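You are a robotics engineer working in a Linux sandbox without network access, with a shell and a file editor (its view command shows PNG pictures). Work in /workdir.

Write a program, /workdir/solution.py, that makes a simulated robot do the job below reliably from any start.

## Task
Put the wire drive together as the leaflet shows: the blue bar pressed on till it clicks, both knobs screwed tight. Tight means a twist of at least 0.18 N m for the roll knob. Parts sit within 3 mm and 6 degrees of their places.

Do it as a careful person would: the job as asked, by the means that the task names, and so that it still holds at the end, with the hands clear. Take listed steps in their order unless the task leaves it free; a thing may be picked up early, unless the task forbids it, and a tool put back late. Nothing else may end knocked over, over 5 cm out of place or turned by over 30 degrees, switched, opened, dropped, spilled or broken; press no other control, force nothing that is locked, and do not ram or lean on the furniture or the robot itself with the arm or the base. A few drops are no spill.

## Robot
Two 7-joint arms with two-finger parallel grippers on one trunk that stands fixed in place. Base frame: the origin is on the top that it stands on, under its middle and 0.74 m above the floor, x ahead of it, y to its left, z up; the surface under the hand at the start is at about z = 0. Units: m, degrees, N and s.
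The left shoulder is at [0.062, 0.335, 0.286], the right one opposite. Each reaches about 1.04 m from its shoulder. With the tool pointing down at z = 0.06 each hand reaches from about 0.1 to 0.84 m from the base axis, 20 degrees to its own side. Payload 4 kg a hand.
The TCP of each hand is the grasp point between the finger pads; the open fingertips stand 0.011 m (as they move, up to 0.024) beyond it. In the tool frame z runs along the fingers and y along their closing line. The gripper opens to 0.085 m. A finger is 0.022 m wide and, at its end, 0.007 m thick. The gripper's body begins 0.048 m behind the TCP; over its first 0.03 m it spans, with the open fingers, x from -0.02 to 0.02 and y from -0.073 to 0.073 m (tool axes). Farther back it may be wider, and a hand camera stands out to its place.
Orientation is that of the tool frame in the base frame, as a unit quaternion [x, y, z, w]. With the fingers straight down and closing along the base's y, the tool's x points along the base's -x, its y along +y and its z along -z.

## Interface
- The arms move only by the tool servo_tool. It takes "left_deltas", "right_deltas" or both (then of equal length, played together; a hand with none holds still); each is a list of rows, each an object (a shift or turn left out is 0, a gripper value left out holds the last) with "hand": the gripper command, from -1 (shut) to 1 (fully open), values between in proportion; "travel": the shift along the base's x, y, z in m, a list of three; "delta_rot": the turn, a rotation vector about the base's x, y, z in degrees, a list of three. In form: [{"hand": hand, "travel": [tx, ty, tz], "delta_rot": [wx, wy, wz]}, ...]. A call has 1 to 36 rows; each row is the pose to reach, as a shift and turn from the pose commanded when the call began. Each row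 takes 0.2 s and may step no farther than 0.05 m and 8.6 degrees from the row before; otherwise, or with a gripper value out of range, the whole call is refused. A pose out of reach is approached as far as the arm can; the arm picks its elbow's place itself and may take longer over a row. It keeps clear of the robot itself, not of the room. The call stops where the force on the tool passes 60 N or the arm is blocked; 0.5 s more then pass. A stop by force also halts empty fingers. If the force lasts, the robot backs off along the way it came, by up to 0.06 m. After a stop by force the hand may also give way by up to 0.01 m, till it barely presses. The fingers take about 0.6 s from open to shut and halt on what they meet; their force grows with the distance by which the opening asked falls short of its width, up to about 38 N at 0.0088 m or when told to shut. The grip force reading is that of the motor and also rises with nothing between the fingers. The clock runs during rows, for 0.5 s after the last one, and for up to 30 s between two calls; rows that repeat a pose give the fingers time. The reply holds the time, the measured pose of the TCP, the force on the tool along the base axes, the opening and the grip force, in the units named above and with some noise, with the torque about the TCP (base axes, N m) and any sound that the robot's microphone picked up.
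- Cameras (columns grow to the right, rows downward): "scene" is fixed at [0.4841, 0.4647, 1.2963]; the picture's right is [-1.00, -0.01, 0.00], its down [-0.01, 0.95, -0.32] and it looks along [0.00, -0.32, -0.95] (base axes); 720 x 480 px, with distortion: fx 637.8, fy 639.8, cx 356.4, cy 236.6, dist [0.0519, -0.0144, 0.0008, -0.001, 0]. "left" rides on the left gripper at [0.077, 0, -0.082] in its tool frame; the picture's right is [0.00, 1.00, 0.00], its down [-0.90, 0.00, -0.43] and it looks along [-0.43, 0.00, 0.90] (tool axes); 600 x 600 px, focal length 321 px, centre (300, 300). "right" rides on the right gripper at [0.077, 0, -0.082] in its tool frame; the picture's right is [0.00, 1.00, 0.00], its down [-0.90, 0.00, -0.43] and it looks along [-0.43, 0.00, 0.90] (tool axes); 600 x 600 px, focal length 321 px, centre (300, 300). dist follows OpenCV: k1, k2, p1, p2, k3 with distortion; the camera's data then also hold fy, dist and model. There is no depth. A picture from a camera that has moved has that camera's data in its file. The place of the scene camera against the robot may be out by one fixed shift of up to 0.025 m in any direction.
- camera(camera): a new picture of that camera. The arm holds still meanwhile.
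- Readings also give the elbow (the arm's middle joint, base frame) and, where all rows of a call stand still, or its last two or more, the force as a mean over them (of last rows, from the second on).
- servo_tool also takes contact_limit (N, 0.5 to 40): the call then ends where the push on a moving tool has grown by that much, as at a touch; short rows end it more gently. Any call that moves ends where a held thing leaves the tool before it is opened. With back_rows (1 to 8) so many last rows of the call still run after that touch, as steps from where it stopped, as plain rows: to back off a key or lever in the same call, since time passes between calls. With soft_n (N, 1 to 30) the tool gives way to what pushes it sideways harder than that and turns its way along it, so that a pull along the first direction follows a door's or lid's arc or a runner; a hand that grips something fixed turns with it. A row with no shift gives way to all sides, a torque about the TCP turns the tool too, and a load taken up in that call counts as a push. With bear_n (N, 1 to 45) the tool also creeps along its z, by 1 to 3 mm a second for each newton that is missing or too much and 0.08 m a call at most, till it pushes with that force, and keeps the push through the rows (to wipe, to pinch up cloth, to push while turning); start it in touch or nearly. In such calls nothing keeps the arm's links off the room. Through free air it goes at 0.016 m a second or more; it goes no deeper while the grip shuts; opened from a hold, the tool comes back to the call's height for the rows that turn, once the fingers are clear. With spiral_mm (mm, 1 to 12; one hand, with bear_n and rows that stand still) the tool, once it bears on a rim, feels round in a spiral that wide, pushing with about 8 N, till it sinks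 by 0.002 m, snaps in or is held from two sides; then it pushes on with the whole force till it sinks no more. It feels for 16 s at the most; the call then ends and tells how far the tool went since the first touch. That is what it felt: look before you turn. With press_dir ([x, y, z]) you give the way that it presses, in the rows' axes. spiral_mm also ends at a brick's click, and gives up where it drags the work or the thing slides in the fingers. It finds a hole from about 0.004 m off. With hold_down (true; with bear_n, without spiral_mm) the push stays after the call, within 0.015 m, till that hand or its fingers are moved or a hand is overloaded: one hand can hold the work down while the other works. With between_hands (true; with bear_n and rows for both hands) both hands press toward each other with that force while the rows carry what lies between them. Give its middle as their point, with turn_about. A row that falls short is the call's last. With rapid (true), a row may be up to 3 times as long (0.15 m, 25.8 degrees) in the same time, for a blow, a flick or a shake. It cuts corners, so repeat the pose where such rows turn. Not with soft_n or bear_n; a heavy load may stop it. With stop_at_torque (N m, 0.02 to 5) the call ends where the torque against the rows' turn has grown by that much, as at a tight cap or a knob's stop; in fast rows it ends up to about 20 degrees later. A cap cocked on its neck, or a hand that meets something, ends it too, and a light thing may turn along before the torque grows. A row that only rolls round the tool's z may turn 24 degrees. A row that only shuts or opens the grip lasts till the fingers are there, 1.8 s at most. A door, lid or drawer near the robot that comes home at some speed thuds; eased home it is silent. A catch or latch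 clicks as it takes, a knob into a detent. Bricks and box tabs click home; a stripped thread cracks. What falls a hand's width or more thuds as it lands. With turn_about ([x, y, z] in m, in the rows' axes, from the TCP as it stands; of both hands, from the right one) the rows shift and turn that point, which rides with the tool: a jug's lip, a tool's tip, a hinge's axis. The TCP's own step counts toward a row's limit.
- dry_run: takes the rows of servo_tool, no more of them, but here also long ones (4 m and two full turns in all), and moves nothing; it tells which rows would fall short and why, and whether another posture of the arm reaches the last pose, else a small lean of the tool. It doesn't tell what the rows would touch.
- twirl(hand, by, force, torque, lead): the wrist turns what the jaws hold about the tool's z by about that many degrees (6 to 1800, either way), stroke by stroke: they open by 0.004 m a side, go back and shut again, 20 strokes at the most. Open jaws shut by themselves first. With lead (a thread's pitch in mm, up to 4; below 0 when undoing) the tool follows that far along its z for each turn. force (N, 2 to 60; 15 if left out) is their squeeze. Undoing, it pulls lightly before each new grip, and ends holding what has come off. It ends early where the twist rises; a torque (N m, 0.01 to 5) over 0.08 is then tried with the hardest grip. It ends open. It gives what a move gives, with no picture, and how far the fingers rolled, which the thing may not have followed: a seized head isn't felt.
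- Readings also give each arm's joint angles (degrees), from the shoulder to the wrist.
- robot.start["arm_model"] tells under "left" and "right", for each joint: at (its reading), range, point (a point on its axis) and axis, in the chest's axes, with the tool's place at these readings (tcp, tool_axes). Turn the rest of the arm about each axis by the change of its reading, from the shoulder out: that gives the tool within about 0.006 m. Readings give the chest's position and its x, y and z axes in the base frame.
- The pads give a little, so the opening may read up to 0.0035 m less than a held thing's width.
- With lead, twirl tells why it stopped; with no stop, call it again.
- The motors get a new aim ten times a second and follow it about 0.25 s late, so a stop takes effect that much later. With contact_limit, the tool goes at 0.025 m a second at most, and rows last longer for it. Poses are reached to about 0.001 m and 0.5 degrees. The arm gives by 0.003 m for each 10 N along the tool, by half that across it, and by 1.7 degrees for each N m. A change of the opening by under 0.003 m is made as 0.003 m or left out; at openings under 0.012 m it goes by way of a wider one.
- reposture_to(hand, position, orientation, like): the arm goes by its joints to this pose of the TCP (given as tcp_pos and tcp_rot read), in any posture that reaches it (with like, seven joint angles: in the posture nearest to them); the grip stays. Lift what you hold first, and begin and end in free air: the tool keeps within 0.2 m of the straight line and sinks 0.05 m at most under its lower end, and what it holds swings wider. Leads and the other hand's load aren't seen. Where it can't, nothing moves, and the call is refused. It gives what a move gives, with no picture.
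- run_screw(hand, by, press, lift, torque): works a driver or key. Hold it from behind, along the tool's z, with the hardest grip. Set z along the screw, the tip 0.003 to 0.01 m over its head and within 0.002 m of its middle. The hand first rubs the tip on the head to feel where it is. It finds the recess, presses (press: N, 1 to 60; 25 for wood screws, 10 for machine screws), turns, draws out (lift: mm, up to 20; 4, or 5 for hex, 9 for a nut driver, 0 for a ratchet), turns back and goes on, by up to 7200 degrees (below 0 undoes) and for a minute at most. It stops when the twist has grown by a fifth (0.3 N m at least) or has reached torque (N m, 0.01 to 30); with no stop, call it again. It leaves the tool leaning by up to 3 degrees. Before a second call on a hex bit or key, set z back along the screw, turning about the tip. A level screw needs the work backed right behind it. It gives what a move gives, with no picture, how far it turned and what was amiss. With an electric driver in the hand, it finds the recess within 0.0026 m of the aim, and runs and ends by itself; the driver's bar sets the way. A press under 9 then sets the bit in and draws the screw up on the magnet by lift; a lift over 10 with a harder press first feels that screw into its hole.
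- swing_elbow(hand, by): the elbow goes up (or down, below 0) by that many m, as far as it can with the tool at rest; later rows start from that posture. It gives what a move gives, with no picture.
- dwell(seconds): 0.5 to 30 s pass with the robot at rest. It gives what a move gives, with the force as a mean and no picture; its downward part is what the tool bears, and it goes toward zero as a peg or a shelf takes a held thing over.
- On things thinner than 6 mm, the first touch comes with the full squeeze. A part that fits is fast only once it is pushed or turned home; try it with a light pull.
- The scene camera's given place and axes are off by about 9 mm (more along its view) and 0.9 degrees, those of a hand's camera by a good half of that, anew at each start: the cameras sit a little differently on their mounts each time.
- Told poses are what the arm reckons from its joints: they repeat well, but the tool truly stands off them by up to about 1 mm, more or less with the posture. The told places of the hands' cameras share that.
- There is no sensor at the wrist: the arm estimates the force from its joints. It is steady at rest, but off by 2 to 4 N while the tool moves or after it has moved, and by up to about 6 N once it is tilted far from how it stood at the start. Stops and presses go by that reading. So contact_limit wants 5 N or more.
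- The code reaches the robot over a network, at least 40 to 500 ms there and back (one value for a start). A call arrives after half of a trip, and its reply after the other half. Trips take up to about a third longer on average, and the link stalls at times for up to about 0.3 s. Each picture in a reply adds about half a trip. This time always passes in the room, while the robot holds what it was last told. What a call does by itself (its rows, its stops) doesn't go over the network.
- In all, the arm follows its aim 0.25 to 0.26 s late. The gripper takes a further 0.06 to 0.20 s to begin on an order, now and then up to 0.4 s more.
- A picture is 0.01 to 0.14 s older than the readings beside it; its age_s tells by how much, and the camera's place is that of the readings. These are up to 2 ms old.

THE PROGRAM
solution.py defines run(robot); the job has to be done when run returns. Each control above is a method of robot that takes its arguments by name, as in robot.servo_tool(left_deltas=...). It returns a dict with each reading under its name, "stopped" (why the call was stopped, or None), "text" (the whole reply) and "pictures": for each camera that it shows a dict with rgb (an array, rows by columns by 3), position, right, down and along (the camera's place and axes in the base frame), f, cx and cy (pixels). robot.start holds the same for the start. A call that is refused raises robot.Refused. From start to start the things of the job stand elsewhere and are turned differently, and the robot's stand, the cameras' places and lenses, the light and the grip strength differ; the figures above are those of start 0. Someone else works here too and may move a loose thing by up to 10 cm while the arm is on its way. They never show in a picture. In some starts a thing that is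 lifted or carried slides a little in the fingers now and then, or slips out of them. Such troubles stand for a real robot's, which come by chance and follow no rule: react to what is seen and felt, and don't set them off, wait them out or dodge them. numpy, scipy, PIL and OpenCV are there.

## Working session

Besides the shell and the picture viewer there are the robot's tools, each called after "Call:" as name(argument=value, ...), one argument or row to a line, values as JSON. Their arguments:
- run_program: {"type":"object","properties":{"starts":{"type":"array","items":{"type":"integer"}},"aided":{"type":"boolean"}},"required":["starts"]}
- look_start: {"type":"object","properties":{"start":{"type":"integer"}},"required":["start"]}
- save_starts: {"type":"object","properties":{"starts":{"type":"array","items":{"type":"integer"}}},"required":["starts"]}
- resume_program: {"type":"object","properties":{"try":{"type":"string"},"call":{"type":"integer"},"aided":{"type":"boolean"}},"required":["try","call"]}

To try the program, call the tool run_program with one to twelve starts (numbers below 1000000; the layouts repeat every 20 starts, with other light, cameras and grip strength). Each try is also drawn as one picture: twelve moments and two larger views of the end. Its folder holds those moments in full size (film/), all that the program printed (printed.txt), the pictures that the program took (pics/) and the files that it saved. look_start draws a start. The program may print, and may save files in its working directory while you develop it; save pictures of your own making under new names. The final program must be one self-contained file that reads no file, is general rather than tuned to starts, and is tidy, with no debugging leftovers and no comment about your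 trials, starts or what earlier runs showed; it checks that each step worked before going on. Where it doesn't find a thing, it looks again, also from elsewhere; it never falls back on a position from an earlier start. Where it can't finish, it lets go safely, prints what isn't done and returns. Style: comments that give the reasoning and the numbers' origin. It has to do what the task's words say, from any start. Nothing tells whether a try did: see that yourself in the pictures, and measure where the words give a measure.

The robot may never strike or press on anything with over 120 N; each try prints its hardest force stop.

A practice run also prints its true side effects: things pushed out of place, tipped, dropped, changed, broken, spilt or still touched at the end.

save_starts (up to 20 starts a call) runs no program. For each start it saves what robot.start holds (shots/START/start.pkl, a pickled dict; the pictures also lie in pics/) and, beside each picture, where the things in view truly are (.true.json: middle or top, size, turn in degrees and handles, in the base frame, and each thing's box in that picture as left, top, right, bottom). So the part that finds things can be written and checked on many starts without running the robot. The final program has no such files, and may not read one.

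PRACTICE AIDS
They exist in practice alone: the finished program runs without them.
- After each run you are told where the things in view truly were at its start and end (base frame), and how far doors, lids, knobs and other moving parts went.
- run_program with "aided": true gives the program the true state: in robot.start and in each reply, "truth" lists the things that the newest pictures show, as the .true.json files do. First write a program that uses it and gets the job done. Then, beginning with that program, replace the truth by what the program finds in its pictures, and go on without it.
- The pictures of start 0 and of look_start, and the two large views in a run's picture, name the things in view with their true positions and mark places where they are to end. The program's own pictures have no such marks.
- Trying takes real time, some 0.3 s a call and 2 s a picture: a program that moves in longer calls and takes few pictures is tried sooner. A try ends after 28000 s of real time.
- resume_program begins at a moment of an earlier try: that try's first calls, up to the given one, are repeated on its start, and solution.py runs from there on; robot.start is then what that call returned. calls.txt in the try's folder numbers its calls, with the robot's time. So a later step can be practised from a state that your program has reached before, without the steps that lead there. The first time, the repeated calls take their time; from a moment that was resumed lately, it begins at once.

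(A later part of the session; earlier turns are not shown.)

```bash
cd /workdir; sed -n 1,420p src/b_vision.py
```

```text
# ---------------------------------------------------------------------------- pictures

def filled(outlines, size):
    """A mask of the convex hulls of several sets of pixels."""
    mask = np.zeros(size, np.uint8)
    for outline in outlines:
        cv2.fillConvexPoly(mask, cv2.convexHull(np.round(outline * 16).astype(np.int32)), 1, shift=4)
    return mask


class View:
    """A picture of a hand camera, with the pose and opening of that hand."""

    def __init__(self, picture, arm):
        self.rgb = picture['rgb'].astype(np.float32)
        self.focal = picture['f']
        self.centre = np.array([picture['cx'], picture['cy']]) - 0.5  # pixels count from their middles
        axes = np.array([picture['right'], picture['down'], picture['along']]).T
        self.told = shift(*np.array(picture['position']) * 1000)
        self.told[:3, :3] = Rotation.from_matrix(axes).as_matrix()
        self.arm, self.tool, self.opening = arm, arm.pose, arm.opening

    @property
    def pose(self):
        return self.told @ self.arm.mount

    @property
    def eye(self):
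        return self.pose[:3, 3]

    def hand(self, margin):
        return placed(finger_solids(self.opening) + PALM[:3], self.tool, margin)

    def pixels(self, points):
        """Project points that are given in the camera's frame."""
        return points[..., :2] / np.maximum(points[..., 2:], 1) * self.focal + self.centre

    def project(self, points):
        return self.pixels(apply(inv(self.pose), points))

    def rays(self, pixels):
        flat = (pixels - self.centre) / self.focal
        return unit(np.c_[flat, np.ones(len(flat))] @ self.pose[:3, :3].T)

    def on_level(self, pixels, z):
        """Where the pixels' rays come down to height z; very far off if they never do."""
        rays = self.rays(pixels)
        return self.eye + rays * ((z - self.eye[2]) / np.minimum(rays[:, 2], -1e-3))[:, None]

    def detail_at(self, point):
        return self.focal / norm(point - self.eye, axis=-1)

    def inside(self, pixels, border=0):
        return ((pixels > border) & (pixels < np.array(self.rgb.shape[1::-1]) - 1 - border)).all(-1)

    def sample(self, pixels, image=None):
        """The picture's values at a two-dimensional array of pixels."""
        return cv2.remap(self.rgb if image is None else image, pixels.astype(np.float32), None,
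                         cv2.INTER_LINEAR, borderMode=cv2.BORDER_REPLICATE)

    def silhouette(self, solids):
        return filled([self.project(solid.corners()) for solid in solids], self.rgb.shape[:2])

    def expected_edges(self, shape, in_camera, others):
        """The shape's edge points that nothing hides, with their pixels and normals there."""
        points, along = shape.edges(inv(in_camera)[:3, 3])
        pixels = self.pixels(apply(in_camera, points))
        tangents = unit(self.pixels(apply(in_camera, points + 0.1 * along)) - pixels)
        shown = self.inside(pixels, 8)
        shown &= ~hidden_by(others + self.hand(1.0), apply(self.pose @ in_camera, points), self.eye)
        return points[shown], pixels[shown], (tangents[:, ::-1] * [-1, 1])[shown]

    def find_edges(self, pixels, normals, reach):
        """Offset and strength of the best step in colour within `reach` pixels along each normal."""
        offsets = np.arange(-reach - 2, reach + 2.01, 0.25)
        lines = pixels[:, None] + offsets[:, None] * normals[:, None]
        beside = (normals[:, ::-1] * [-1, 1])[:, None]
        profiles = sum(self.sample(lines + side * beside) for side in (-1, 0, 1)) / 3
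        profiles = cv2.GaussianBlur(profiles, (9, 1), 2.0)
        steps = norm(profiles[:, 10:-6] - profiles[:, 6:-10], axis=2)
        offsets = offsets[8:-8]
        before, here, after = steps[:, :-2], steps[:, 1:-1], steps[:, 2:]
        peaks = np.where((here >= before) & (here > after), here, 0)
        rows = np.arange(len(pixels))
        best = (peaks * np.exp(-(offsets[1:-1] / reach) ** 2)).argmax(1)
        bend = np.minimum((before - 2 * here + after)[rows, best], -1e-6)
        between = np.clip(0.5 * (before - after)[rows, best] / bend, -0.5, 0.5)
        return offsets[1:-1][best] + 0.25 * between, peaks[rows, best]


# ---------------------------------------------------------------------------- fitting shapes

FAINT_EDGE, CLEAR_EDGE = 4.0, 14.0  # grey levels per pixel; the grain stays under the first
Match = namedtuple('Match', 'view points pixels normals weights')


def match_edges(view, shape, in_camera, others, reach):
    points, pixels, normals = view.expected_edges(shape, in_camera, others)
    if len(points) < 8:
        return Match(view, points, pixels, normals, np.zeros(len(points)))
    offsets, strengths = view.find_edges(pixels, normals, reach)
    weights = np.clip((strengths - FAINT_EDGE) / (CLEAR_EDGE - FAINT_EDGE), 0, 1)
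    return Match(view, points, pixels + offsets[:, None] * normals, normals, weights)


def misses(match, in_camera):
    """By how many pixels the shape's edges miss those in the picture."""
    pixels = match.view.pixels(apply(in_camera, match.points))
    return ((pixels - match.pixels) * match.normals).sum(1)


def support(match, in_camera):
    """The share of the expected edge points that the picture bears out."""
    good = (np.abs(misses(match, in_camera)) < 1.0) & (match.weights > 0)
    return good.sum() / max(len(good), 20)


def adjust(matches, in_camera, spread, start=None):
    """The values for which in_camera(values, view) explains the matches best.

    `spread` tells how far each value may be expected to be from zero. Neighbouring edge
    points err together, so each counts as good to a pixel only; stray ones fade out.
    """
    def residuals(values):
        miss = np.concatenate([misses(m, in_camera(values, m.view)) * m.weights for m in matches])
        return np.r_[np.sign(miss) * 0.6 * np.sqrt(np.log1p((miss / 0.6) ** 2)), values / spread]

    start = np.zeros(len(spread)) if start is None else start
    return least_squares(residuals, start, x_scale=np.minimum(spread, 1.0), max_nfev=20).x


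def fit_pose(views, shape, pose, spread, others=(), axes=None, start=None):
    """Refine a pose by small shifts and turns along `axes`; returns it with its support."""
    axes = np.eye(4) if axes is None else axes
    pivot = shift(*pose[:3, 3]) @ shift(*-axes[:3, 3]) @ axes
    spread = np.maximum(spread, 1e-3)

    def in_camera(values, view):
        return inv(view.pose) @ pivot @ nudge(values) @ inv(pivot) @ pose

    values = np.zeros(6) if start is None else start
    for reach in (3.5, 2.5, 1.75):
        matches = [match_edges(view, shape, in_camera(values, view), list(others), reach)
                   for view in views]
        values = adjust(matches, in_camera, spread, values)
    borne_out = np.mean([support(match, in_camera(values, match.view)) for match in matches])
    return views[0].pose @ in_camera(values, views[0]), borne_out


def edge_scores(view, shape, poses, others):
    """For each of many nearby poses, how many of its edge points lie on steps in the picture."""
    middle = poses[len(poses) // 2]
    points, _, normals = view.expected_edges(shape, inv(view.pose) @ middle, others)
    if not len(points):
        return np.zeros(len(poses))
    in_camera = inv(view.pose) @ np.array(poses)
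    pixels = view.pixels(np.einsum('nij,pj->npi', in_camera[:, :3, :3], points) + in_camera[:, None, :3, 3])
    soft = cv2.GaussianBlur(view.rgb, (0, 0), 1.0)
    steps = norm(view.sample(pixels + normals, soft) - view.sample(pixels - normals, soft), axis=2)
    return np.tanh(steps / (2 * CLEAR_EDGE)).sum(1)


def best_pose(views, shape, poses, others=()):
    """The one of many nearby poses whose edges lie best on those in the pictures."""
    return poses[np.argmax(sum(edge_scores(view, shape, poses, list(others)) for view in views))]


# ---------------------------------------------------------------------------- finding things

def find_leaflet(views):
    """The leaflet's pose and a length that surely covers it, or None.

    Its print is the only rich pattern over the table, so features matched between pictures
    of one camera lie mostly on one leaning plane.
    """
    sift, features, points = cv2.SIFT_create(contrastThreshold=0.02), [], [np.zeros((0, 3))]
    for view in views:
        spots, looks = sift.detectAndCompute(view.rgb.mean(2).astype(np.uint8), None)
        if len(spots) > 10:
            features.append((view, view.rays(np.array([spot.pt for spot in spots])), looks))
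    for (one, rays_one, looks_one), (two, rays_two, looks_two) in itertools.combinations(features, 2):
        if one.arm is not two.arm:
            continue
        pairs = np.array([(a.queryIdx, a.trainIdx)
                          for a, b in cv2.BFMatcher().knnMatch(looks_one, looks_two, k=2)
                          if a.distance < 0.8 * b.distance], int).reshape(-1, 2)
        first, second, baseline = rays_one[pairs[:, 0]], rays_two[pairs[:, 1]], two.eye - one.eye
        across = np.cross(first, second)
        depth = (np.cross(baseline, second) * across).sum(1) / ((across ** 2).sum(1) + 1e-9)
        meet = (np.abs(unit(across) @ baseline) < 4) & (norm(across, axis=1) > 0.1)
        points.append((one.eye + depth[:, None] * first)[meet & (depth > 100) & (depth < 900)])
    points = np.vstack(points)
    points = points[(points[:, 2] > 20) & (points[:, 2] < 275)]
    if len(points) < 30:
        return None
    planes = []
    for yaw in range(360):
        local = apply(turn(z=-yaw), points)
        foot = local[:, 1] - local[:, 2] * np.tan(np.radians(LEAFLET_LEAN))
        near = np.abs(foot - foot[:, None]) < 7
        on_plane = near[near.sum(1).argmax()]
        planes.append((on_plane.sum(), yaw, np.median(foot[on_plane]), local[on_plane, 0]))
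    count, yaw, foot, along = max(planes, key=lambda plane: plane[0])
    first, last = np.percentile(along, [3, 97])  # stray matches lie on the plane too
    if count < 30 or not 0.6 < (last - first) / LEAFLET_LENGTH < 1.05:
        return None
    # The print's features lie about 10 mm left of the board's middle.
    return turn(z=yaw) @ shift((first + last) / 2 + 10, foot), 2 * LEAFLET_LENGTH - (last - first)


def trace_leaflet(views, rough):
    """The leaflet's pose from the board's edges, starting up to 40 mm off along it."""
    poses = [rough @ shift(x, y) @ turn(z=yaw) for yaw in (-1, -0.5, 0, 0.5, 1)
             for x in range(-40, 41, 2) for y in range(-12, 13, 2)]
    return best_pose(views, BOARD, poses)


def find_housing(views, leaflet):
    """Likely poses of the housing, best first: a light plate with four dark collars and a dark motor."""
    cell = 3.0
    xs, ys = np.meshgrid(np.arange(0, 900, cell), np.arange(-550, 550, cell))
    level = np.stack([xs, ys, np.full_like(xs, 60)], -1)
    maps = []
    for view in views:
        pixels = view.project(level)
        blocked = hidden_by(leaflet + view.hand(0), level.reshape(-1, 3), view.eye)
        # Glints on the steel are clipped so that they do not outweigh the dark marks.
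        grey = np.minimum(view.sample(pixels, cv2.GaussianBlur(view.rgb.mean(2), (0, 0), 0.8)), 150)
        maps.append((grey, view.inside(pixels) & ~blocked.reshape(xs.shape)))
    ticks = np.arange(-36, 37) * cell
    patch = np.stack([*np.meshgrid(ticks, ticks), np.zeros((len(ticks),) * 2)], -1).reshape(-1, 3)
    yaws, scores = range(0, 360, 10), []
    for yaw in yaws:
        local = apply(turn(z=-yaw), patch)
        motor = block(20, 38, -1, 1, -25, -81).distance(local) < 0
        collars = np.min([collar.distance(local + 60 * UP) for collar in COLLARS], axis=0) < -0.5
        used = motor | (block(120, 82, -1, 1, 0, 1).distance(local) < 0)
        light = ~(motor | collars)
        pattern = unit((light - light[used].mean()) * used).reshape(len(ticks), -1)
        window, total = used.reshape(pattern.shape).astype(np.float32), 0
        for grey, seen in maps:
            sums = cv2.filter2D(grey, -1, window)
            scatter = cv2.filter2D(grey * grey, -1, window) - sums * sums / used.sum()
            likeness = cv2.filter2D(grey, -1, pattern) / np.sqrt(np.abs(scatter) + 100 * used.sum())
            # Uncalibrated cameras disagree by up to 10 mm.
            total = total + cv2.blur(cv2.dilate(np.maximum(likeness * seen, 0) ** 4, None), (5, 5))
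        scores.append(total)
    scores, poses = np.array(scores), []
    for _ in range(3):
        index, row, column = np.unravel_index(scores.argmax(), scores.shape)
        poses.append(shift(xs[row, column], ys[row, column]) @ turn(z=yaws[index]))
        scores[:, np.hypot(xs - xs[row, column], ys - ys[row, column]) < 60] = 0
    return poses


def housing_in(view, guess):
    """The housing's pose as one close picture shows it, starting up to 20 mm and 8 degrees off."""
    steps = np.arange(-20, 21, 2.0)
    pose = best_pose([view], HOUSING, [shift(x, y) @ guess @ turn(z=yaw) for yaw in range(-8, 9, 2)
                                     for x in steps for y in steps])
    return fit_pose([view], HOUSING, pose, (5, 5, 8, 0, 0, 3))


def calibrate(views, sightings):
    """The camera's true seat on the hand and the housing's pose, from several sightings.

    The housing stands on the table, at z = 0. The camera's told place is off by some
    millimetres and half a degree.
    """
    def in_camera(values, view):
        return inv(view.told @ nudge(values)) @ shift(*values[6:8]) @ rough @ turn(z=values[8])

    rough = shift(*sightings[0][:2, 3]) @ turn(z=yaw_of(sightings[0]))
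    spread, values = np.array([8, 8, 8, 1, 1, 1, 20, 20, 5.0]), None
    seen = [inv(view.pose) @ pose for view, pose in zip(views, sightings)]
    for reach in (2.0, 2.5, 1.75):
        matches = [match_edges(view, HOUSING, pose, [], reach) for view, pose in zip(views, seen)]
        values = adjust(matches, in_camera, spread, values)
        seen = [in_camera(values, view) for view in views]
    supports = [support(match, pose) for match, pose in zip(matches, seen)]
    return nudge(values), shift(*values[6:8]) @ rough @ turn(z=values[8]), supports


class Tints:
    """A picture's colours against the table's, which takes out the light's cast and shadows.

    In logarithms of colour ratios the grey and black parts are 0.2 bluer than the beige
    table, brass is 0.5 or more less blue, and the red and blue parts stand out further still.
    """

    def __init__(self, view, fixtures):
        rows, columns = view.rgb.shape[:2]
        coarse = np.stack(np.meshgrid(np.arange(0.5, columns, 2), np.arange(0.5, rows, 2)), -1)
        ground = view.on_level(coarse.reshape(-1, 2), 0)
        free = (norm(ground, axis=1) < 1100) & ~hidden_by(fixtures + view.hand(2.5), ground, view.eye)
        self.free = np.kron(free.reshape(coarse.shape[:2]), np.ones((2, 2))) > 0
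        red, green, blue = np.log(cv2.GaussianBlur(view.rgb, (0, 0), 0.7) + 8).transpose(2, 0, 1)
        light, red, blue = (red + green + blue) / 3, red - green, blue - (red + green) / 2
        # Floor and walls are bluer than the table, so its tint is found in the yellower pixels.
        usual = np.percentile(blue[self.free], 25) if self.free.any() else 0
        plain = self.free & (np.abs(blue - usual) < 0.09)
        self.light, self.red, self.blue = (self.against(channel, plain) for channel in (light, red, blue))
        # A glint bleaches a roll's face to any tint, but makes it lighter than the unshaded table.
        self.glint = self.against(light, plain & (self.light > -0.05) & (self.light < 0.3)) > 0.14
        self.table = (self.free & (np.abs(self.blue) < 0.09) & (np.abs(self.red) < 0.15)
                      & (self.light > -1) & ~self.glint)

    @staticmethod
    def against(channel, mask):
        """A channel less its mean over the mask's pixels near by."""
        weights, overall = mask.astype(np.float32), (channel * mask).sum() / max(mask.sum(), 1)
        total, weight = (cv2.blur(image, (121, 121)) for image in (channel * weights, weights))
        return channel - (total + 1e-3 * overall) / (weight + 1e-3)

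    def of(self, kind):
        """The pixels that may belong to such a part."""
        grey = ((self.blue > 0.09) | (self.red < -0.15)) & (self.blue < 0.5) & (self.red < 0.3)
        brass = (self.blue < -0.25) & (self.red < 0.45)
        return {GUIDE: (self.red > 0.33) & (self.blue > -0.4), BAR: self.blue > 0.45, DRIVE: brass | self.glint,
                KNOB: (grey & (self.light < 0)) | (self.light < -1), PRESSURE: grey | self.glint}[kind]


def best_silhouette(view, kind, rest, middle, votes):
    """Of the poses near a point that rest in one way, the one whose silhouette gathers most votes.

    Votes and silhouettes are cast on the point's level, where a shift hardly changes their shape.
    """
    def cast(points):
        rays = points - view.eye
        return view.eye + rays * (middle[2] - view.eye[2]) / np.minimum(rays[:, 2:], -1)

    cell, radius = 1 / view.detail_at(middle), norm(kind.corners, axis=1).max()
    ticks = np.arange(-2.5 * radius - 4, 2.5 * radius + 4, cell)
    level = middle + np.stack([*np.meshgrid(ticks, ticks), np.zeros((len(ticks),) * 2)], -1)
    pixels = view.project(level)
    votes = view.sample(pixels, votes) * view.inside(pixels)
    start = view.on_level(view.project(middle[None]), rest[2, 3])[0]
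    period = 1 if kind.is_round and abs(rest[2, 2]) > 0.9 else 180
    best = (0, None)
    for yaw in range(0, period, 4 if kind is BAR else 10):
        pose = shift(*start[:2]) @ turn(z=yaw) @ rest
        stamp = filled([(cast(solid.corners()) - level[0, 0])[:, :2] / cell
                        for solid in placed(kind.solids, pose)], votes.shape)
        left, top, width, height = cv2.boundingRect(stamp)
        if width:
            stamp = stamp[top:top + height, left:left + width].astype(np.float32)
            _, gain, _, at = cv2.minMaxLoc(cv2.matchTemplate(votes, stamp, cv2.TM_CCORR))
            if gain > best[0]:
                moved = np.subtract(at, (left, top)) * cell * (view.eye - start)[2] / (view.eye - middle)[2]
                best = (gain, shift(*moved) @ pose)
    return best


def squared_up(view, kind, pose):
    """The pose, a drive roll's being turned to fit its square hole.

    Seen from straight above, all level edges in that hole run along its sides.
    """
    if kind is not DRIVE or abs(pose[2, 2]) < 0.7:
        return pose
    xs, ys = np.meshgrid(*[np.arange(-13, 13.1, 0.5)] * 2)
    top = view.sample(view.project(apply(pose, np.stack([xs, ys, np.full_like(xs, kind.height / 2)], -1))))
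    slopes = cv2.Sobel(top, -1, 1, 0, ksize=5) + 1j * cv2.Sobel(top, -1, 0, 1, ksize=5)
    slopes = slopes[np.hypot(xs, ys) < 12]
    return pose @ turn(z=np.angle((np.abs(slopes) * np.exp(4j * np.angle(slopes))).sum(), deg=True) / 4)


def in_sight(view, part, others):
    """The share of a part that lies inside the picture with nothing before it."""
    points = apply(part.pose, part.kind.corners)
    return np.mean(view.inside(view.project(points), 4) & ~hidden_by(others + view.hand(1), points, view.eye))


def bush_shown(view, tints, pose):
    """How much less red a guide is where this pose has its bush than at its other end."""
    bush = BUSH * [np.sign(apply(inv(pose), view.eye)[0]), 1, 1]
    ring = 2 * circle(8)[:, ::-1]
    here, there = view.sample(view.project(apply(pose, np.array([bush + ring, bush * [1, 1, -1] + ring]))), tints.red)
    return np.mean(there - here)


def bore_shown(view, part, others):
    """The support for a roll's bore alone; from above, nothing else tells a steel roll from a knob."""
    in_camera = inv(view.pose) @ part.pose
    match = match_edges(view, part.kind, in_camera, others, 1.75)
    inner = norm(match.points[:, :2], axis=1) < 11
    return support(Match(view, *(column[inner] for column in match[1:])), in_camera)


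def best_outline(clues, kind, rest, middle):
    """Of the poses near a point that rest in one way, the one that runs best along edges."""
    start, steps = clues.view.on_level(clues.view.project(middle[None]), rest[2, 3])[0], range(-16, 17, 2)
    turns = np.array([turn(z=yaw) @ rest for yaw in range(0, 1 if rest[2, 2] > 0.9 else 180, 6)])
    poses = np.vstack([shift(start[0] + x, start[1] + y) @ turns for x in steps for y in steps])
    return poses[clues.scores(poses, 2.0).argmax()]


def traced_part(view, kind, pose, others):
    """A part that lies on the table within 4 mm of a pose, fitted to the picture's edges, and its support."""
    pose = best_pose([view], kind, [shift(x, y) @ pose for x in range(-4, 5) for y in range(-4, 5)], others)
    pose, borne_out = fit_pose([view], kind, squared_up(view, kind, pose), (2, 2, 0, 0, 0, 6), others)
    part = Part(kind, pose)
    if kind.is_roll and part.is_upright():
        borne_out = min(borne_out, bore_shown(view, part, others) + 0.3)
    shown = in_sight(view, part, others)
    part.trust = borne_out * min(view.detail_at(pose[:3, 3]), 1.5) * shown ** 2
    return part, borne_out * (shown > (0.4 if part.is_upright() else 0.7))


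def resting_part(view, tints, kind, blob, middle, others):
    """A part as it lies on the table, upright unless the picture clearly shows otherwise, and its support."""
    def consider(pose, merit, by_edges=False):
        part, borne_out = traced_part(view, kind, pose, others)
        body = (view.silhouette(part.solids()) > 0) & tints.free
        least_support, least_overlap = (0.75, 0.7 * blob.sum()) if by_edges else (0.55, 0.4 * body.sum())
        if borne_out > least_support and (body & blob).sum() > least_overlap:
            bush = bush_shown(view, tints, part.pose) if kind is GUIDE else 0
            # The bar's ridge shows so faintly that it lowers the support of an upright bar.
```

```bash
cd /workdir; sed -n 420,600p src/b_vision.py; cat src/c_arm.py
```

```text
            # The bar's ridge shows so faintly that it lowers the support of an upright bar.
            upright = part.is_upright() * (0.2 if kind is BAR else 0.1)
            fits.append((borne_out + merit + upright + 0.5 * bush, part, borne_out))

    detail, fits = view.detail_at(middle), [(-np.inf, None, 0)]
    # A black flank mirrors the table and looks like a deep shadow, so such pixels have no vote.
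    votes = blob - (tints.table & ~blob) * np.clip(2 * tints.light + 1.6, 0, 1)
    options = [best_silhouette(view, kind, rest, middle, votes)
               for rest in (kind.rests if detail > 0.6 else kind.rests[:1])]
    most = max(gain for gain, _ in options)
    for gain, pose in options:
        if gain > 0.8 * most:
            consider(pose, gain / most)
    # Where a roll mirrors the table, only its edges show all of it.
    if kind.is_roll and detail > 0.6 and max(fit[2] for fit in fits) < 0.85:
        clues = Clues(view, tints, kind)
        for rest in kind.rests:
            consider(best_outline(clues, kind, rest, middle), 1, by_edges=True)
    return max(fits, key=lambda fit: fit[0])[1:]


def part_in_blob(view, tints, kind, blob, others):
    """The part that a blob belongs to, or None. Unless its edges leave no doubt, it must have table round it."""
    if blob.sum() < 25:
        return None
    middle = view.on_level(np.argwhere(blob).mean(0)[None, ::-1], kind.height / 2)[0]
    detail = view.detail_at(middle)
    footprint = np.prod(np.ptp(kind.corners, axis=0)[:2]) * detail ** 2
    is_grazing = unit(view.eye - middle)[2] < 0.35
    if detail < 0.4 or is_grazing or not 0.15 * footprint < blob.sum() < 6 * footprint:
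        return None
    part, borne_out = resting_part(view, tints, kind, blob, middle, others)
    if part is None or borne_out > 0.8 and part.trust > 0.8:
        return part
    body = view.silhouette(part.solids()) > 0
    ring = (view.silhouette(part.solids(9)) > view.silhouette(part.solids(3))) & tints.free
    around = ring & tints.table & ~blob
    if around.sum() <= 0.5 * ring.sum():
        return None
    darkest, usual = np.percentile(tints.light[body], [15, 50]) - np.median(tints.light[around])
    return None if kind is KNOB and darkest > -0.5 or kind is PRESSURE and usual < -0.55 else part


def spot_parts(view, tints, fixtures):
    """The loose parts that a picture shows on the table; of two readings of one, the better."""
    readings = []
    for kind in (GUIDE, BAR, DRIVE, PRESSURE, KNOB):  # the least telling looks last
        sure = [solid for part in readings if part.trust > 0.8 * np.clip(view.detail_at(part.pose[:3, 3]), 0.8, 1.5)
                for solid in part.solids(1.5)]
        mask = tints.of(kind) & tints.free & (view.silhouette(sure) == 0)
        mask = cv2.morphologyEx(mask.astype(np.uint8), cv2.MORPH_OPEN, np.ones((2, 2)))
        for contour in cv2.findContours(mask, cv2.RETR_EXTERNAL, cv2.CHAIN_APPROX_NONE)[0]:
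            blob = cv2.drawContours(np.zeros_like(mask), [contour], 0, 1, cv2.FILLED) > 0
            for _ in range(2):  # two of a kind may touch
                part = part_in_blob(view, tints, kind, blob, fixtures + sure)
                if part is None:
                    break
                blob &= view.silhouette(part.solids(1.5)) == 0
                readings.append(part)
    parts = []
    for part in sorted(readings, key=lambda part: -part.trust):
        if not any(part.overlaps(other) for other in parts):
            parts.append(part)
    return parts


class Clues:
    """What one picture says about very many poses of a part at once."""

    def __init__(self, view, tints, kind, where=True):
        self.view, self.core = view, kind.core.astype(np.float32)
        self.tint = cv2.GaussianBlur((tints.of(kind) & where).astype(np.float32), (0, 0), 2)
        soft = cv2.GaussianBlur(view.rgb, (0, 0), 1.0)
        # Squaring doubles a slope's angle, so that it does not matter which side is the lighter.
        squares = (((cv2.Sobel(soft, -1, 1, 0) + 1j * cv2.Sobel(soft, -1, 0, 1)) / 8) ** 2).sum(2)
        squares *= where / (np.abs(squares) + FAINT_EDGE ** 2)
        self.edges = np.dstack([squares.real, squares.imag]).astype(np.float32)
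        rims = np.hstack([[apply(solid.pose, solid.rims()[0]), *solid.rims()[1:]] for solid in kind.solids])
        self.rims = rims[:, ::len(rims[0]) // 48].astype(np.float32)

    def scores(self, poses, blur):
        """How well each pose's rims run along edges, and its core has the part's colour."""
        view, poses = self.view, (inv(self.view.pose) @ poses).astype(np.float32)
        axes, origins = poses[:, :3, :3].transpose(0, 2, 1), poses[:, None, :3, 3]
        points, along, first, second = self.rims
        sights = -origins @ poses[:, :3, :3] - points
        shown = ((sights * first).sum(2) > 0) | ((sights * second).sum(2) > 0)
        points, along = points @ axes + origins, along @ axes
        dx, dy = np.moveaxis(along[..., :2] - points[..., :2] * along[..., 2:] / points[..., 2:], 2, 0)
        edges = view.sample(view.pixels(points), cv2.GaussianBlur(self.edges, (0, 0), blur))
        agreement = (edges[..., 0] * (dy * dy - dx * dx) - edges[..., 1] * 2 * dx * dy) / (dx * dx + dy * dy + 1e-3)
        tinted = view.sample(view.pixels(self.core @ axes + origins), self.tint)
        return (agreement * shown).mean(1) + 0.3 * tinted.mean(1)


def varied(poses, shifts, turns):
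    poses = poses.copy()
    poses[:, :3, :3] = turns.as_matrix() @ poses[:, :3, :3]
    poses[:, :3, 3] += shifts
    return poses


def changes(before, view):
    """Where a picture of the housing differs from an earlier one that was taken in the same pose."""
    pixels = np.moveaxis(np.indices(view.rgb.shape[:2])[::-1], 0, -1)
    old = before.sample(before.project(view.on_level(pixels.reshape(-1, 2), 60).reshape(*pixels.shape[:2], 3)))
    old, new = (np.log(cv2.GaussianBlur(rgb, (0, 0), 1.0) + 20) for rgb in (old, view.rgb))
    new -= np.median(new - old)
    # The pose repeats to a millimetre, two pixels; the grain stays under 8 per cent.
    excess = np.maximum(cv2.erode(old, np.ones((5, 5))) - new, new - cv2.dilate(old, np.ones((5, 5))))
    differs = cv2.morphologyEx((excess.max(2) > 0.08).astype(np.uint8), cv2.MORPH_OPEN, np.ones((2, 2)))
    return cv2.erode(cv2.dilate(differs, np.ones((31, 31))), np.ones((17, 17))) > 0


def perched_part(pairs, kind, housing, known, fixtures):
    """A part that has come to lie anyhow on or against the housing, or None.

    `pairs` holds pictures from before and after. Random poses where they differ are scored, and
    the best of them in each place are varied ever less.
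    """
    random, views = np.random.default_rng(0), [view for _, view in pairs]
    clues = [Clues(view, Tints(view, fixtures), kind, changes(before, view)) for before, view in pairs]
    radius, cell, corner = norm(kind.corners, axis=1).max(), 3, np.array([-150, -170, -6])
    grid = corner + cell * np.moveaxis(np.indices((100, 94, 48)), 0, -1)
    spots = apply(housing, grid.reshape(-1, 3))
    room = room_from(known, spots)
    is_free = ((room > 0) & (spots[:, 2] > 0)).reshape(grid.shape[:3])
    tinted = np.mean([clue.view.sample(clue.view.project(spots.reshape(len(grid), -1, 3)), clue.tint)
                      for clue in clues], axis=0)
    spots = spots[(room < min(radius, 25)) & (spots[:, 2] > 4) & (tinted.ravel() > 0.45)]

    def possible(poses):
        cores = (inv(housing) @ poses)[:, :3] @ np.c_[kind.core, np.ones(len(kind.core))].T
        cells = np.round((cores - corner[:, None]) / cell).astype(int).swapaxes(0, 1)
        return poses[is_free.ravel()[np.ravel_multi_index(cells, is_free.shape, mode='clip')].all(1)]

    def best_of_places(poses, blur, each):
        """The best poses first, with no more than `each` from one cube as large as the part."""
        scores = [sum(clue.scores(poses[first:first + 5000], blur) for clue in clues)
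                  for first in range(0, len(poses), 5000)]
        poses, counts = poses[np.argsort(-np.concatenate([[], *scores]))], Counter()
        places = map(tuple, (poses[:, :3, 3] // radius).tolist())
        return poses[[counts.update([place]) or counts[place] <= each for place in places]]

    if not len(spots):
        return None
    count = min(100 * len(spots), 200000)
    poses = varied(np.tile(np.eye(4), (count, 1, 1)), random.choice(spots, count), Rotation.random(count, random))
    poses = best_of_places(possible(poses), 2.5, 40)[:3000]
    for spread in np.geomspace(3, 0.5, 8):
        shifts, turns = random.normal(0, spread, (2, 10 * len(poses), 3))
        children = varied(np.repeat(poses, 10, axis=0), shifts, Rotation.from_rotvec(turns / radius))
        poses = best_of_places(np.vstack([poses, possible(children)]), max(0.7 * spread, 1), 30)[:2000]
    fits = [fit_pose(views, kind, squared_up(views[0], kind, pose), (2, 2, 2, 6, 6, 6), known)
            for pose in best_of_places(poses, 1, 1)[:15]]
    fits = [(pose, borne_out) for pose, borne_out in fits if borne_out > 0.68 and len(possible(pose[None]))]
    pose, borne_out = max(fits, key=lambda fit: fit[1], default=(None, 0))
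    return None if pose is None else Part(kind, pose, borne_out * len(views), is_perched=True)


# ---------------------------------------------------------------------------- the arms

UPPER_ARM, FOREARM, WRIST_TO_TCP = 421.0, 314.0, 309.5  # from the robot's arm model
MOST_ROLL = 150  # the last joint turns 175 either way; the elbow's own swing takes up the rest


def pose_of(stance):
    """The tool's pose for a stance: its position, its lean about x and y, and its yaw."""
    return shift(*stance[:3]) @ turn(*stance[3:5]) @ turn(z=stance[5]) @ DOWN


def stance_of(pose, near_yaw=0.0):
    lean = unit(np.cross(-UP, pose[:3, 2])) * angle_between(-UP, pose[:3, 2])
    yaw = yaw_of(turn(*-lean) @ pose @ DOWN)
    return np.r_[pose[:3, 3], lean[:2], yaw + 360 * round((near_yaw - yaw) / 360)]


def going_on(stances, poses):
    """The stances, followed by those of poses that differ by less than half a turn."""
    for pose in poses:
        stances = [*stances, stance_of(pose, stances[-1][5])]
    return stances


def between(stances, step, swing=7.0):
    """Poses along straight legs through the stances, no more than a step and a swing apart."""
    poses = []
    for start, end in zip(stances, stances[1:]):
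        way = end - start
        count = int(np.ceil(max(norm(way[:3]) / step, norm(way[3:]) / swing)))
        poses += [pose_of(start + way * (done + 1) / count) for done in range(count)]
    return poses


class Arm:
    def __init__(self, robot, side):
        self.robot, self.side = robot, side
        self.outward = 1 if side == 'left' else -1
        self.shoulder = np.array([60.0, 335.0 * self.outward, 286.0])
        self.mount = np.eye(4)  # from the camera's told place to its true one
        self.clicks = 0  # how many it has heard
        self.read(robot.start)

    def read(self, reply):
        self.reply = reply
        self.pose = shift(*np.array(reply[f'{self.side}_tcp_pos']) * 1000)
        self.pose[:3, :3] = Rotation.from_quat(reply[f'{self.side}_tcp_rot']).as_matrix()
        self.opening = reply[f'{self.side}_grip_width'] * 1000
        self.twist = reply[f'{self.side}_torque'][2]
        self.clicks += len(re.findall('heard:.*(snap|click)', reply.get('text', '')))

    def ask(self, control, **arguments):
        try:
            return getattr(self.robot, control)(**arguments)
        except self.robot.Refused as refusal:
            raise Setback(f'the robot refused: {refusal}') from refusal

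    def look(self):
        return View(self.ask('camera', camera=self.side)['pictures'][self.side], self)

    def to_wrist(self, pose):
        return pose[:3, 3] - WRIST_TO_TCP * pose[:3, 2] - self.shoulder

    def heading(self, pose):
        way = self.to_wrist(pose)
        return np.degrees(np.arctan2(way[1], way[0]))

    def roll_at(self, pose):
        """The wrist's roll with the elbow up, 0 with the camera away from the shoulder.

        It is infinite where the arm would be nearly stretched or folded, or its wrist nearly
        straight or at the end of its bend.
        """
        way = self.to_wrist(pose)
        reach, way = norm(way), unit(way)
        if not 290 < reach < 722:
            return np.inf
        along = (UPPER_ARM ** 2 - FOREARM ** 2 + reach ** 2) / (2 * reach)
        forearm = (reach - along) * way - np.sqrt(UPPER_ARM ** 2 - along ** 2) * unit(UP - way[2] * way)
        if not 14 < angle_between(forearm, pose[:3, 2]) < 112:
            return np.inf
        return np.degrees(np.arctan2(forearm @ pose[:3, 1], forearm @ pose[:3, 0]))

    def reaches(self, *poses):
        return all(abs(self.roll_at(pose)) < MOST_ROLL for pose in poses)

    def stance(self, pose=None):
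        """The stance of a pose, or the present one, its yaw counting whole turns as the wrist does."""
        if pose is None:
            pose, roll = self.pose, -self.outward * self.reply[f'{self.side}_joint angles'][6]
        else:
            roll = self.roll_at(pose)
        return stance_of(pose, self.heading(pose) + 180 + np.clip(roll, -180, 180))

    def rows(self, poses):
        rows, before = [], np.zeros(3)
        for pose in poses:
            # Past half a turn the rotation vector has to grow on, not flip over.
            short = turn_of(pose @ inv(self.pose))
            before = min(short, short - 360 * unit(short), key=lambda way: norm(way - before))
            rows.append({'travel': ((pose - self.pose)[:3, 3] / 1000).tolist(), 'delta_rot': before.tolist()})
        return {f'{self.side}_deltas': rows}

    def can_follow(self, stances):
        """Ask the robot, which also knows its elbow's place and its own body."""
        poses = between(stances, 400, 80)
        return not poses or 'every row is in reach' in self.ask('dry_run', **self.rows(poses))['text']

    def follow(self, stances, step, **options):
        """Move through the stances; tells whether the last one was reached.

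        The arm ignores an error under 1 mm after a long step but not after a short one, so the
        last step is 3 mm long, and it is repeated for the arm to settle.
        """
        way = stances[-1] - stances[-2]
        if step > 3 and norm(way[:3]) > 6:
            stances = [*stances[:-1], stances[-1] - way * 3 / norm(way[:3]), stances[-1]]
        poses = between(stances, step)
        for first in range(0, len(poses), 34):
            some = poses[first:first + 34]
            self.read(self.ask('servo_tool', **self.rows(some + some[-1:] * 2), **options))
            if self.reply['stopped'] or apart(self.pose, some[-1]) > 5:
                return False
        return True

    def move(self, *poses, step=30.0, **options):
        return self.follow(going_on([self.stance()], poses), step, **options)

    def grip(self, opening):
        if abs(opening - self.opening) > 1.5:
            row = {'hand': float(np.clip(2 * opening / FULLY_OPEN - 1, -1, 1))}
            self.read(self.ask('servo_tool', **{f'{self.side}_deltas': [row, row]}))

    def bear(self, force, **options):
        """Push straight down with a force, standing still for 1.6 s or as long as a spiral takes."""
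        rows = self.rows([self.pose] * 8)
        self.read(self.ask('servo_tool', **rows, bear_n=force, press_dir=[0, 0, -1], **options))

    def twirl(self, **options):
        self.read(self.ask('twirl', hand=self.side, **options))
```

```bash
cd /workdir; cat src/d_plan.py
```

```text
# ---------------------------------------------------------------------------- the table

class Bench:
    """What stands on the table, as far as it has been seen."""

    def __init__(self, housing, leaflet, length):
        self.fitted, self.loose = [], []
        self.unseen = np.zeros((0, 3))  # places that a search has still to look at
        self.place(housing, leaflet, length)

    def place(self, housing, leaflet, length):
        self.housing, self.leaflet = housing, leaflet
        self.board = leaflet_solids(leaflet, length)
        self.fixed_points = np.vstack([solid.skin(10) for solid in self.board + STAND]
                                      + [solid.skin(4) for solid in placed(HOUSING.solids, housing)])

    def fixtures(self):
        return (self.board + STAND + placed(HOUSING.solids, self.housing, 3)
                + [solid for part in self.fitted for solid in part.solids(2)])

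    def solids(self, *left_out):
        return placed(HOUSING.solids, self.housing) + [solid for part in self.fitted + self.loose
                                                       if part not in left_out for solid in part.solids()]

    def obstacles(self, *left_out):
        """Points on everything that the hand must not touch."""
        return np.vstack([self.fixed_points] + [apply(part.pose, part.kind.skin)
                                                for part in self.fitted + self.loose if part not in left_out])

    def update(self, view):
        """Take in the loose parts that a picture shows, and return them."""
        tints = Tints(view, self.fixtures())
        seen = spot_parts(view, tints, self.fixtures())
        for old in list(self.loose):
            twin = next((new for new in seen if new.overlaps(old)), None)
            body = view.silhouette(old.solids(-1)) > 0
            if (twin is None or twin.kind is not old.kind) and body.sum() > 100 and not old.is_perched:
                # Where the colours fail, the edges may still show it where it was.
                again, borne_out = traced_part(view, old.kind, old.pose, self.fixtures())
                if borne_out > 0.7 and again.trust > (twin.trust if twin else 0):
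                    seen, twin = [new for new in seen if new is not twin] + [again], again
            if twin is None:
                if body.sum() > 20 and tints.table[body].mean() > 0.7:
                    self.loose.remove(old)
            elif twin.trust > 0.7 * old.trust:
                self.loose.remove(old)
            else:
                seen.remove(twin)
        self.loose += seen
        shown = view.inside(view.project(self.unseen), 30) & (view.detail_at(self.unseen) > 0.8)
        shown &= ~hidden_by(placed(self.fixtures(), np.eye(4), 8) + view.hand(8), self.unseen, view.eye)
        self.unseen = self.unseen[~shown]
        return seen

    def begin_search(self):
        """Count all places as unseen where a part may lie within reach."""
        places = np.array([(x, y, 10.0) for x in range(80, 1000, 30) for y in range(-480, 500, 30)])
        self.unseen = places[room_from(self.fixtures(), places) > 3]

    def free_spots(self):
        """Places with room for a part and the fingers.

        They lie between things that stand on the table, so they are surely on it too.
        """
        standing = [(0, 0), (60, 335), (60, -335), self.housing[:2, 3], self.leaflet[:2, 3]]
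        outline = cv2.convexHull(np.float32(standing))
        obstacles = self.obstacles()
        obstacles = obstacles[obstacles[:, 2] < 100, :2]
        return [(x, y) for x in range(0, 900, 25) for y in range(-500, 500, 25)
                if cv2.pointPolygonTest(outline, (x, y), True) > 20
                and norm(obstacles - (x, y), axis=1).min() > 60]


# ---------------------------------------------------------------------------- planning

STAND_OFF = 70.0   # the last look at a part is taken from so far back
PICK_GAP = 10.0    # the fingers come down so much wider than the part
NARROW_GAP = 5.0   # or so much where there is little room, as on the housing
SWEEP_LENGTH = 50.0  # makes room for a finger and its heel
LOOSE_HEIGHT = 31.0  # the tallest part; one may stand anywhere, unseen

# The tool's pose on a part, the part's width there, and the tool's pose that then seats the
# part: None if the grasp is only good for moving it to a free spot.
Grasp = namedtuple('Grasp', 'tool width home gap', defaults=[PICK_GAP])
# Where the shut fingertips meet a part, and the way that they then slide it: from behind, or by its top.
Sweep = namedtuple('Sweep', 'tool way is_on_top')
# A part in the fingers, with its pose in the tool's frame and the support for that pose.
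Load = namedtuple('Load', 'kind pose width support')


@functools.lru_cache(maxsize=64)
def hand_solids(width, gap):
    """The hand as it opens by a gap round a width. The palm, known less well, counts as 4 mm larger."""
    solids = finger_solids(width + gap, fingertip(width)) + placed(PALM, np.eye(4), 4)
    return solids, np.vstack([solid.corners() for solid in solids])


def clearance(tool, width, gap, obstacles, load=None, floor=0.0):
    """The least distance from the hand and its load to the obstacles and the floor."""
    solids, corners = hand_solids(width, gap)
    if load:
        solids = solids + placed(load.kind.solids, load.pose)
        corners = np.vstack([corners, apply(load.pose, load.kind.corners)])
    local = apply(inv(tool), obstacles)
    local = local[((local > corners.min(0) - 20) & (local < corners.max(0) + 20)).all(1)]
    return min([20, apply(tool, corners)[:, 2].min() - floor]
               + [solid.distance(local).min() for solid in solids if len(local)])


def lean_of(tool):
    return angle_between(tool[:3, 2], -UP)


def closing_along(line):
    """The yaw that lays y along a level line."""
    return turn(z=np.degrees(np.arctan2(-line[0], line[1])))


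def purchase(pinch, in_tool):
    """How far inside the rims of both pads a part is touched."""
    tip, depths = fingertip(pinch.width), []
    for face in pinch.faces:
        x, _, z = apply(in_tool, face).T
        depths.append(np.minimum(PAD_HALF_WIDTH - np.abs(x), tip - z).max())
    return min(depths)


def landing(load):
    """The tool's pose that puts its load down at the origin, as nearly upright as it can, or None.

    The pads must be level and the hand clear of the table. The tool may lean by 60 degrees,
    but past 46 a roll is rather let go at a slant.
    """
    def flaws(tool):
        part = tool @ load.pose
        return load.kind.quarter_turns(part), tool[2, 2] > -0.69, -abs(part[2, 2])

    tools = load.kind.lyings @ inv(load.pose)
    corners = hand_solids(load.width, PICK_GAP)[1]
    tools = [tool for tool in tools[(tools[:, 2, 2] < -0.49) & (np.abs(tools[:, 2, 1]) < 0.1)]
             if apply(tool, corners)[:, 2].min() > 1]
    return min(tools, key=flaws, default=None)


def released(load, tool):
    return Part(load.kind, load.kind.settled(tool @ load.pose))


class Planner:
    """Chooses grasps, viewpoints and routes for one arm."""

    def __init__(self, arm, bench):
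        self.arm, self.bench = arm, bench
        self.failed = []  # tool poses that did not work out; others are tried first

    def failures(self, tool):
        return sum(apart(tool, old) < 15 and norm(turn_of(inv(old) @ tool)) < 25 for old in self.failed)

    def effort(self, tool):
        """Lower for an upright tool with its wrist in mid-range, and near its present yaw."""
        swing = abs(self.arm.stance(tool)[5] - self.arm.stance()[5])
        roll = abs(self.arm.roll_at(tool))
        return 3 * lean_of(tool) + max(roll - 90, 0) + 0.3 * swing + 150 * self.failures(tool)

    def holds(self, kind, seat):
        """Grasps, given in a part's frame, in which the hand can seat it; each with a cost."""
        obstacles, found = self.bench.obstacles(*(part for part in self.bench.loose if part.is_perched)), []
        for (line, width, _), offset in itertools.product(kind.pinches, kind.offsets):
            hold = closing_along(line) @ shift(offset, 0, kind.tips + fingertip(width)) @ DOWN
            tool = seat @ hold
            if line[2] == 0 and self.arm.reaches(tool, shift(z=80) @ tool):
                room = clearance(tool, width, NARROW_GAP, obstacles)
                if room > 1.2:
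                    cost = 60 * max(2.8 - room, 0) + 2 * abs(offset)
                    found.append((cost + max(abs(self.arm.roll_at(tool)) - 90, 0), Grasp(hold, width, tool)))
        return found

    def best(self, options, part):
        """The cheapest of (cost, grasp) options that has room; tight ones come last."""
        obstacles = self.bench.obstacles(part)
        options = [(cost + self.effort(grasp.tool), grasp) for cost, grasp in options
                   if self.arm.reaches(grasp.tool, grasp.tool @ shift(z=-STAND_OFF))]
        options.sort(key=lambda option: option[0])
        rooms, given = {}, set()
        for gap, least in ((PICK_GAP, 4), (PICK_GAP, 1), (NARROW_GAP, 0.5)):
            for _, grasp in options:
                key = grasp.tool.round(2).tobytes()
                if (key, gap) not in rooms:
                    # The fingertips come near the table on purpose, so it counts as lower.
                    rooms[key, gap] = min(clearance(grasp.tool @ shift(z=-back), grasp.width, gap, obstacles, floor=-2)
                                          for back in (0, STAND_OFF / 3, STAND_OFF))
                if rooms[key, gap] > least and key not in given:
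                    given.add(key)
                    yield grasp._replace(gap=gap)

    def direct_grasps(self, part, holds):
        turns = [turn(z=yaw) for yaw in range(0, 360, part.kind.period or 10)]
        return self.best([(cost, hold._replace(tool=part.pose @ same @ hold.tool))
                          for cost, hold in holds for same in turns], part)

    def free_grasps(self, part, righting):
        """Grasps with a leaning tool, for giving a part a quarter turn or just moving it."""
        kind, options = part.kind, []
        turns_left = 2 if part.is_perched else kind.quarter_turns(part.pose) - righting
        leans = (35, 40, 45, 50, 55) if righting and not kind.is_roll else (0, 15, 30, 45, 55)
        pitches = set(np.outer(leans, (-1, 1)).flat)
        offsets = (0, -22, 22, -35, 35) if kind is BAR else (0, -5, 5, -8, 8, -11, 11)
        lifts = range(0, 21, 4) if part.is_perched else (0,)
        waist = kind.waist if righting or kind is KNOB else 0
        for pinch in kind.pinches:
            closing = part.pose[:3, :3] @ pinch.line
            if abs(closing[2]) > (0.6 if part.is_perched else 0.09):
                continue
            frame = closing_along(closing) @ turn(x=np.degrees(np.arcsin(closing[2])) * part.is_perched)
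            middle = apply(part.pose, waist * (UP - pinch.line[2] * pinch.line))
            for pitch, offset, lift in itertools.product(pitches, offsets, lifts):
                axes = frame @ turn(y=pitch) @ DOWN
                # The pads' square ends are centred on this point; their corners stay off the table.
                point = middle + apply(frame, np.array([offset, 0, lift]))
                point[2] = max(point[2], 3 + PAD_HALF_WIDTH * (abs(axes[2, 0]) + abs(axes[2, 2])))
                tool = shift(*point) @ axes @ shift(z=PAD_HALF_WIDTH - fingertip(pinch.width))
                load = Load(kind, inv(tool) @ part.pose, pinch.width, 0)
                depth = purchase(pinch, load.pose)
                after = landing(load) if depth > 3 and self.arm.reaches(tool) else None
                if after is not None and kind.quarter_turns(after @ load.pose) <= turns_left:
                    cost = 4 * lean_of(after) + 3 * abs(offset) + 15 * max(8 - depth, 0)
                    options.append((cost, Grasp(tool, pinch.width, None)))
        return self.best(options, part)

    def onward_grasps(self, part, holds):
        """Grasps that take a part to its seat or, if it is not upright, a quarter turn nearer to that."""
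        if part.is_perched:
            return iter(())
        return self.direct_grasps(part, holds) if part.is_upright() else self.free_grasps(part, True)

    def resting_places(self, load, holds):
        """Poses of the tool that set the load down on a free spot, as nearly upright as it can.

        With `holds`, the part must then lie so that the next grasp can take it onward.
        """
        obstacles, down = self.bench.obstacles(), landing(load)
        # Best is a spot in the middle of the arm's reach, near by, and not on the other arm's side.
        spots = sorted(self.bench.free_spots(),
                       key=lambda spot: abs(norm(spot - self.arm.shoulder[:2]) - 520)
                       + 0.3 * norm(spot - self.arm.pose[:2, 3]) + max(-self.arm.outward * spot[1], 0))
        for spot in spots[:40] if down is not None else ():
            tools = [shift(*spot) @ turn(z=yaw) @ down for yaw in range(0, 360, 20)]
            tools = [tool for tool in tools if self.arm.reaches(tool, tool @ shift(z=-STAND_OFF))]
            for tool in sorted(tools, key=self.effort):
                if clearance(tool, load.width, PICK_GAP, obstacles, load, floor=-8) > 7 and (
                        not holds or next(self.onward_grasps(released(load, tool), holds), None)):
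                    yield tool
                    break

    def grasp(self, part, holds):
        """The best way to take a part onward, or else to a better place on the table."""
        for grasp in itertools.chain(itertools.islice(self.onward_grasps(part, holds), 6),
                                     itertools.islice(self.free_grasps(part, False), 6)):
            load = Load(part.kind, inv(grasp.tool) @ part.pose, grasp.width, 0)
            if grasp.home is not None or next(self.resting_places(load, holds), None) is not None:
                return grasp
        return None

    def ways_out(self, part):
        """Level ways that bring a part into the open without running into anything, best first."""
        others = self.bench.board + STAND + self.bench.solids(part)
        skin, ways = apply(part.pose, part.kind.skin), []
        for way in SWEEP_LENGTH * circle(24):
            first, *on_the_way, last = (room_from(others, skin + share * way).min() for share in np.linspace(0, 1, 9))
            overlap = max(min(first, 0) - min(*on_the_way, last), 0)
            ways.append((10 * overlap - min(last, 50) + 0.2 * way @ unit(part.pose[:3, 3] - self.arm.shoulder), way))
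        return sorted(ways, key=lambda way: way[0])[:8]

    def sweeps(self, part):
        """Ways to slide a part that there is no room to grip, best first."""
        skin, middle, touches = apply(part.pose, part.kind.skin), part.pose[:3, 3], []
        top = skin[skin[:, 2] > skin[:, 2].max() - 1]
        # What stands tall or on a round side would shoot out from under the fingertips.
        is_steady = np.ptp(skin[:, 2]) < 20
        for cost, way in self.ways_out(part):
            behind = middle + unit(way) * ((skin - middle) @ unit(way)).min()
            touches += [(cost + back / 2, np.r_[behind[:2], height] - back * unit(way), way, False)
                        for back in (6, 14, 22) for height in (skin[:, 2].min() + 3, middle[2])]
            leading = top[np.argsort(top @ way)[[len(top) // 2, -len(top) // 6]]]
            touches += [(cost + (15 if is_steady else 60), point + 0.2 * (top.mean(0) - point), way, True)
                        for point in leading]
        tools = [turn(*lean * axis) @ turn(z=yaw) @ DOWN for lean in (0, 15, 30, 45)
                 for axis in circle(8 if lean else 1) for yaw in range(0, 360, 30)]
        options = []
        for axes in tools:
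            lowest = np.r_[np.clip(-10 * axes[2, :2], -1, 1) * [PAD_HALF_WIDTH, 7.5], fingertip(0)]
            if self.arm.reaches(shift(*middle) @ axes @ shift(*-lowest)):
                options += [(cost + lean_of(axes) / 2, Sweep(shift(*point) @ axes @ shift(*-lowest), way, is_on_top))
                            for cost, point, way, is_on_top in touches]
        obstacles = self.bench.obstacles(part)
        for _, sweep in sorted(options, key=lambda option: option[0]):
            tool, end = sweep.tool, shift(*sweep.way) @ sweep.tool
            path = [tool, shift(*sweep.way / 2) @ tool, end,
                    *(pose @ shift(z=-back) for pose in (tool, end) for back in (STAND_OFF / 3, STAND_OFF))]
            if (all(clearance(pose, 0, 0, obstacles) > 1.5 for pose in path)
                    and (sweep.is_on_top or clearance(tool, 0, 0, skin) > 2)
                    and self.arm.reaches(*path) and not self.failures(tool)):
                yield sweep

    def sight(self, tool, part):
        """How good a view the camera has of a part, up to 1; of the guide, it should include the bush."""
        eye = apply(tool, CAMERA)
        is_side_on = part.kind is GUIDE and abs(unit(apply(inv(part.pose), eye))[0]) < 0.3
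        hidden = hidden_by(self.bench.fixtures(), apply(part.pose, 0.8 * part.kind.skin), eye)
        is_flat = unit(eye - part.pose[:3, 3])[2] < 0.5
        return 1 - hidden.mean() - 0.25 * is_side_on - 0.5 * is_flat - 0.3 * self.failures(tool)

    def vantages(self, point, distance, leans=(0, 20, 40)):
        """Poses from which the hand, open or shut, points at a point and its camera sees it, best first."""
        outward = unit(np.cross(point - self.arm.shoulder, UP))
        tools = [shift(*point) @ turn(*lean * outward) @ turn(z=yaw) @ DOWN @ shift(z=-distance)
                 for lean in leans for yaw in range(0, 360, 30)]
        obstacles = self.bench.obstacles()
        return [tool for tool in sorted(filter(self.arm.reaches, tools), key=self.effort)
                if min(clearance(tool, 0, gap, obstacles, floor=LOOSE_HEIGHT) for gap in (25, FULLY_OPEN)) > 10
                and not hidden_by(self.bench.board + STAND, point[None], apply(tool, CAMERA))[0]]

    def routes(self, goal, load):
        """Clear ways to the goal, the lowest first: up, across, and down.

        Where the camera would swing into the leaflet, the way bends out in front of it, or the
        turning is done before or after.
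        """
        start, end = self.arm.stance(), self.arm.stance(goal)
        obstacles, rooms = self.bench.obstacles(), {}

        def room_at(pose, floor):
            key = (pose.round(1).tobytes(), floor)
            if key not in rooms:
                is_reached = self.arm.roll_at(pose) < np.inf
                rooms[key] = clearance(pose, self.arm.opening, 0, obstacles, load, floor) if is_reached else -99
            return rooms[key]

        def is_clear(stances, room, floor, step=25):
            return all(room_at(pose, floor) >= room for pose in between(stances, step, 12))

        def top(stance, height):
            """The end of a clear way up: straight, back along the tool, or flatter still."""
            pose, climb = pose_of(stance), max(height - stance[2], 0)
            for slant in (0, 1, 2):
                way = climb * (UP + slant * (pose[:3, 2] / pose[2, 2] - UP))
                if is_clear([stance, stance + np.r_[way, 0, 0, 0]], min(room_at(pose, -9) - 1, 2), -9, 10):
                    return stance + np.r_[way, 0, 0, 0]
            return None

        if norm(end[:2] - start[:2]) < 15 and is_clear([start, end], 5, 0, 10):
            yield [start, end]
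        lowest = min(start[2], end[2])
        for height in np.arange(lowest, max(lowest, 300) + 1, 15):
            first, last = top(start, height), top(end, height)
            if first is None:  # a part that is hooked on something can still only leave upward
                first = np.r_[start[:2], height, start[3:]]
            if last is None or room_at(pose_of(last), LOOSE_HEIGHT) < 10:
                continue
            for bend, shares in itertools.product((0, 80, 160), ((0.5, 0.5), (0, 1), (1, 1), (0, 0))):
                middle = (first + last)[:5] / 2 - bend * np.r_[self.bench.leaflet[:3, 1], 0, 0]
                across = [first, *(np.r_[middle, start[5] + share * (end - start)[5]] for share in shares), last]
                if is_clear(across, 10, LOOSE_HEIGHT):
                    yield [start, *across, end]
```

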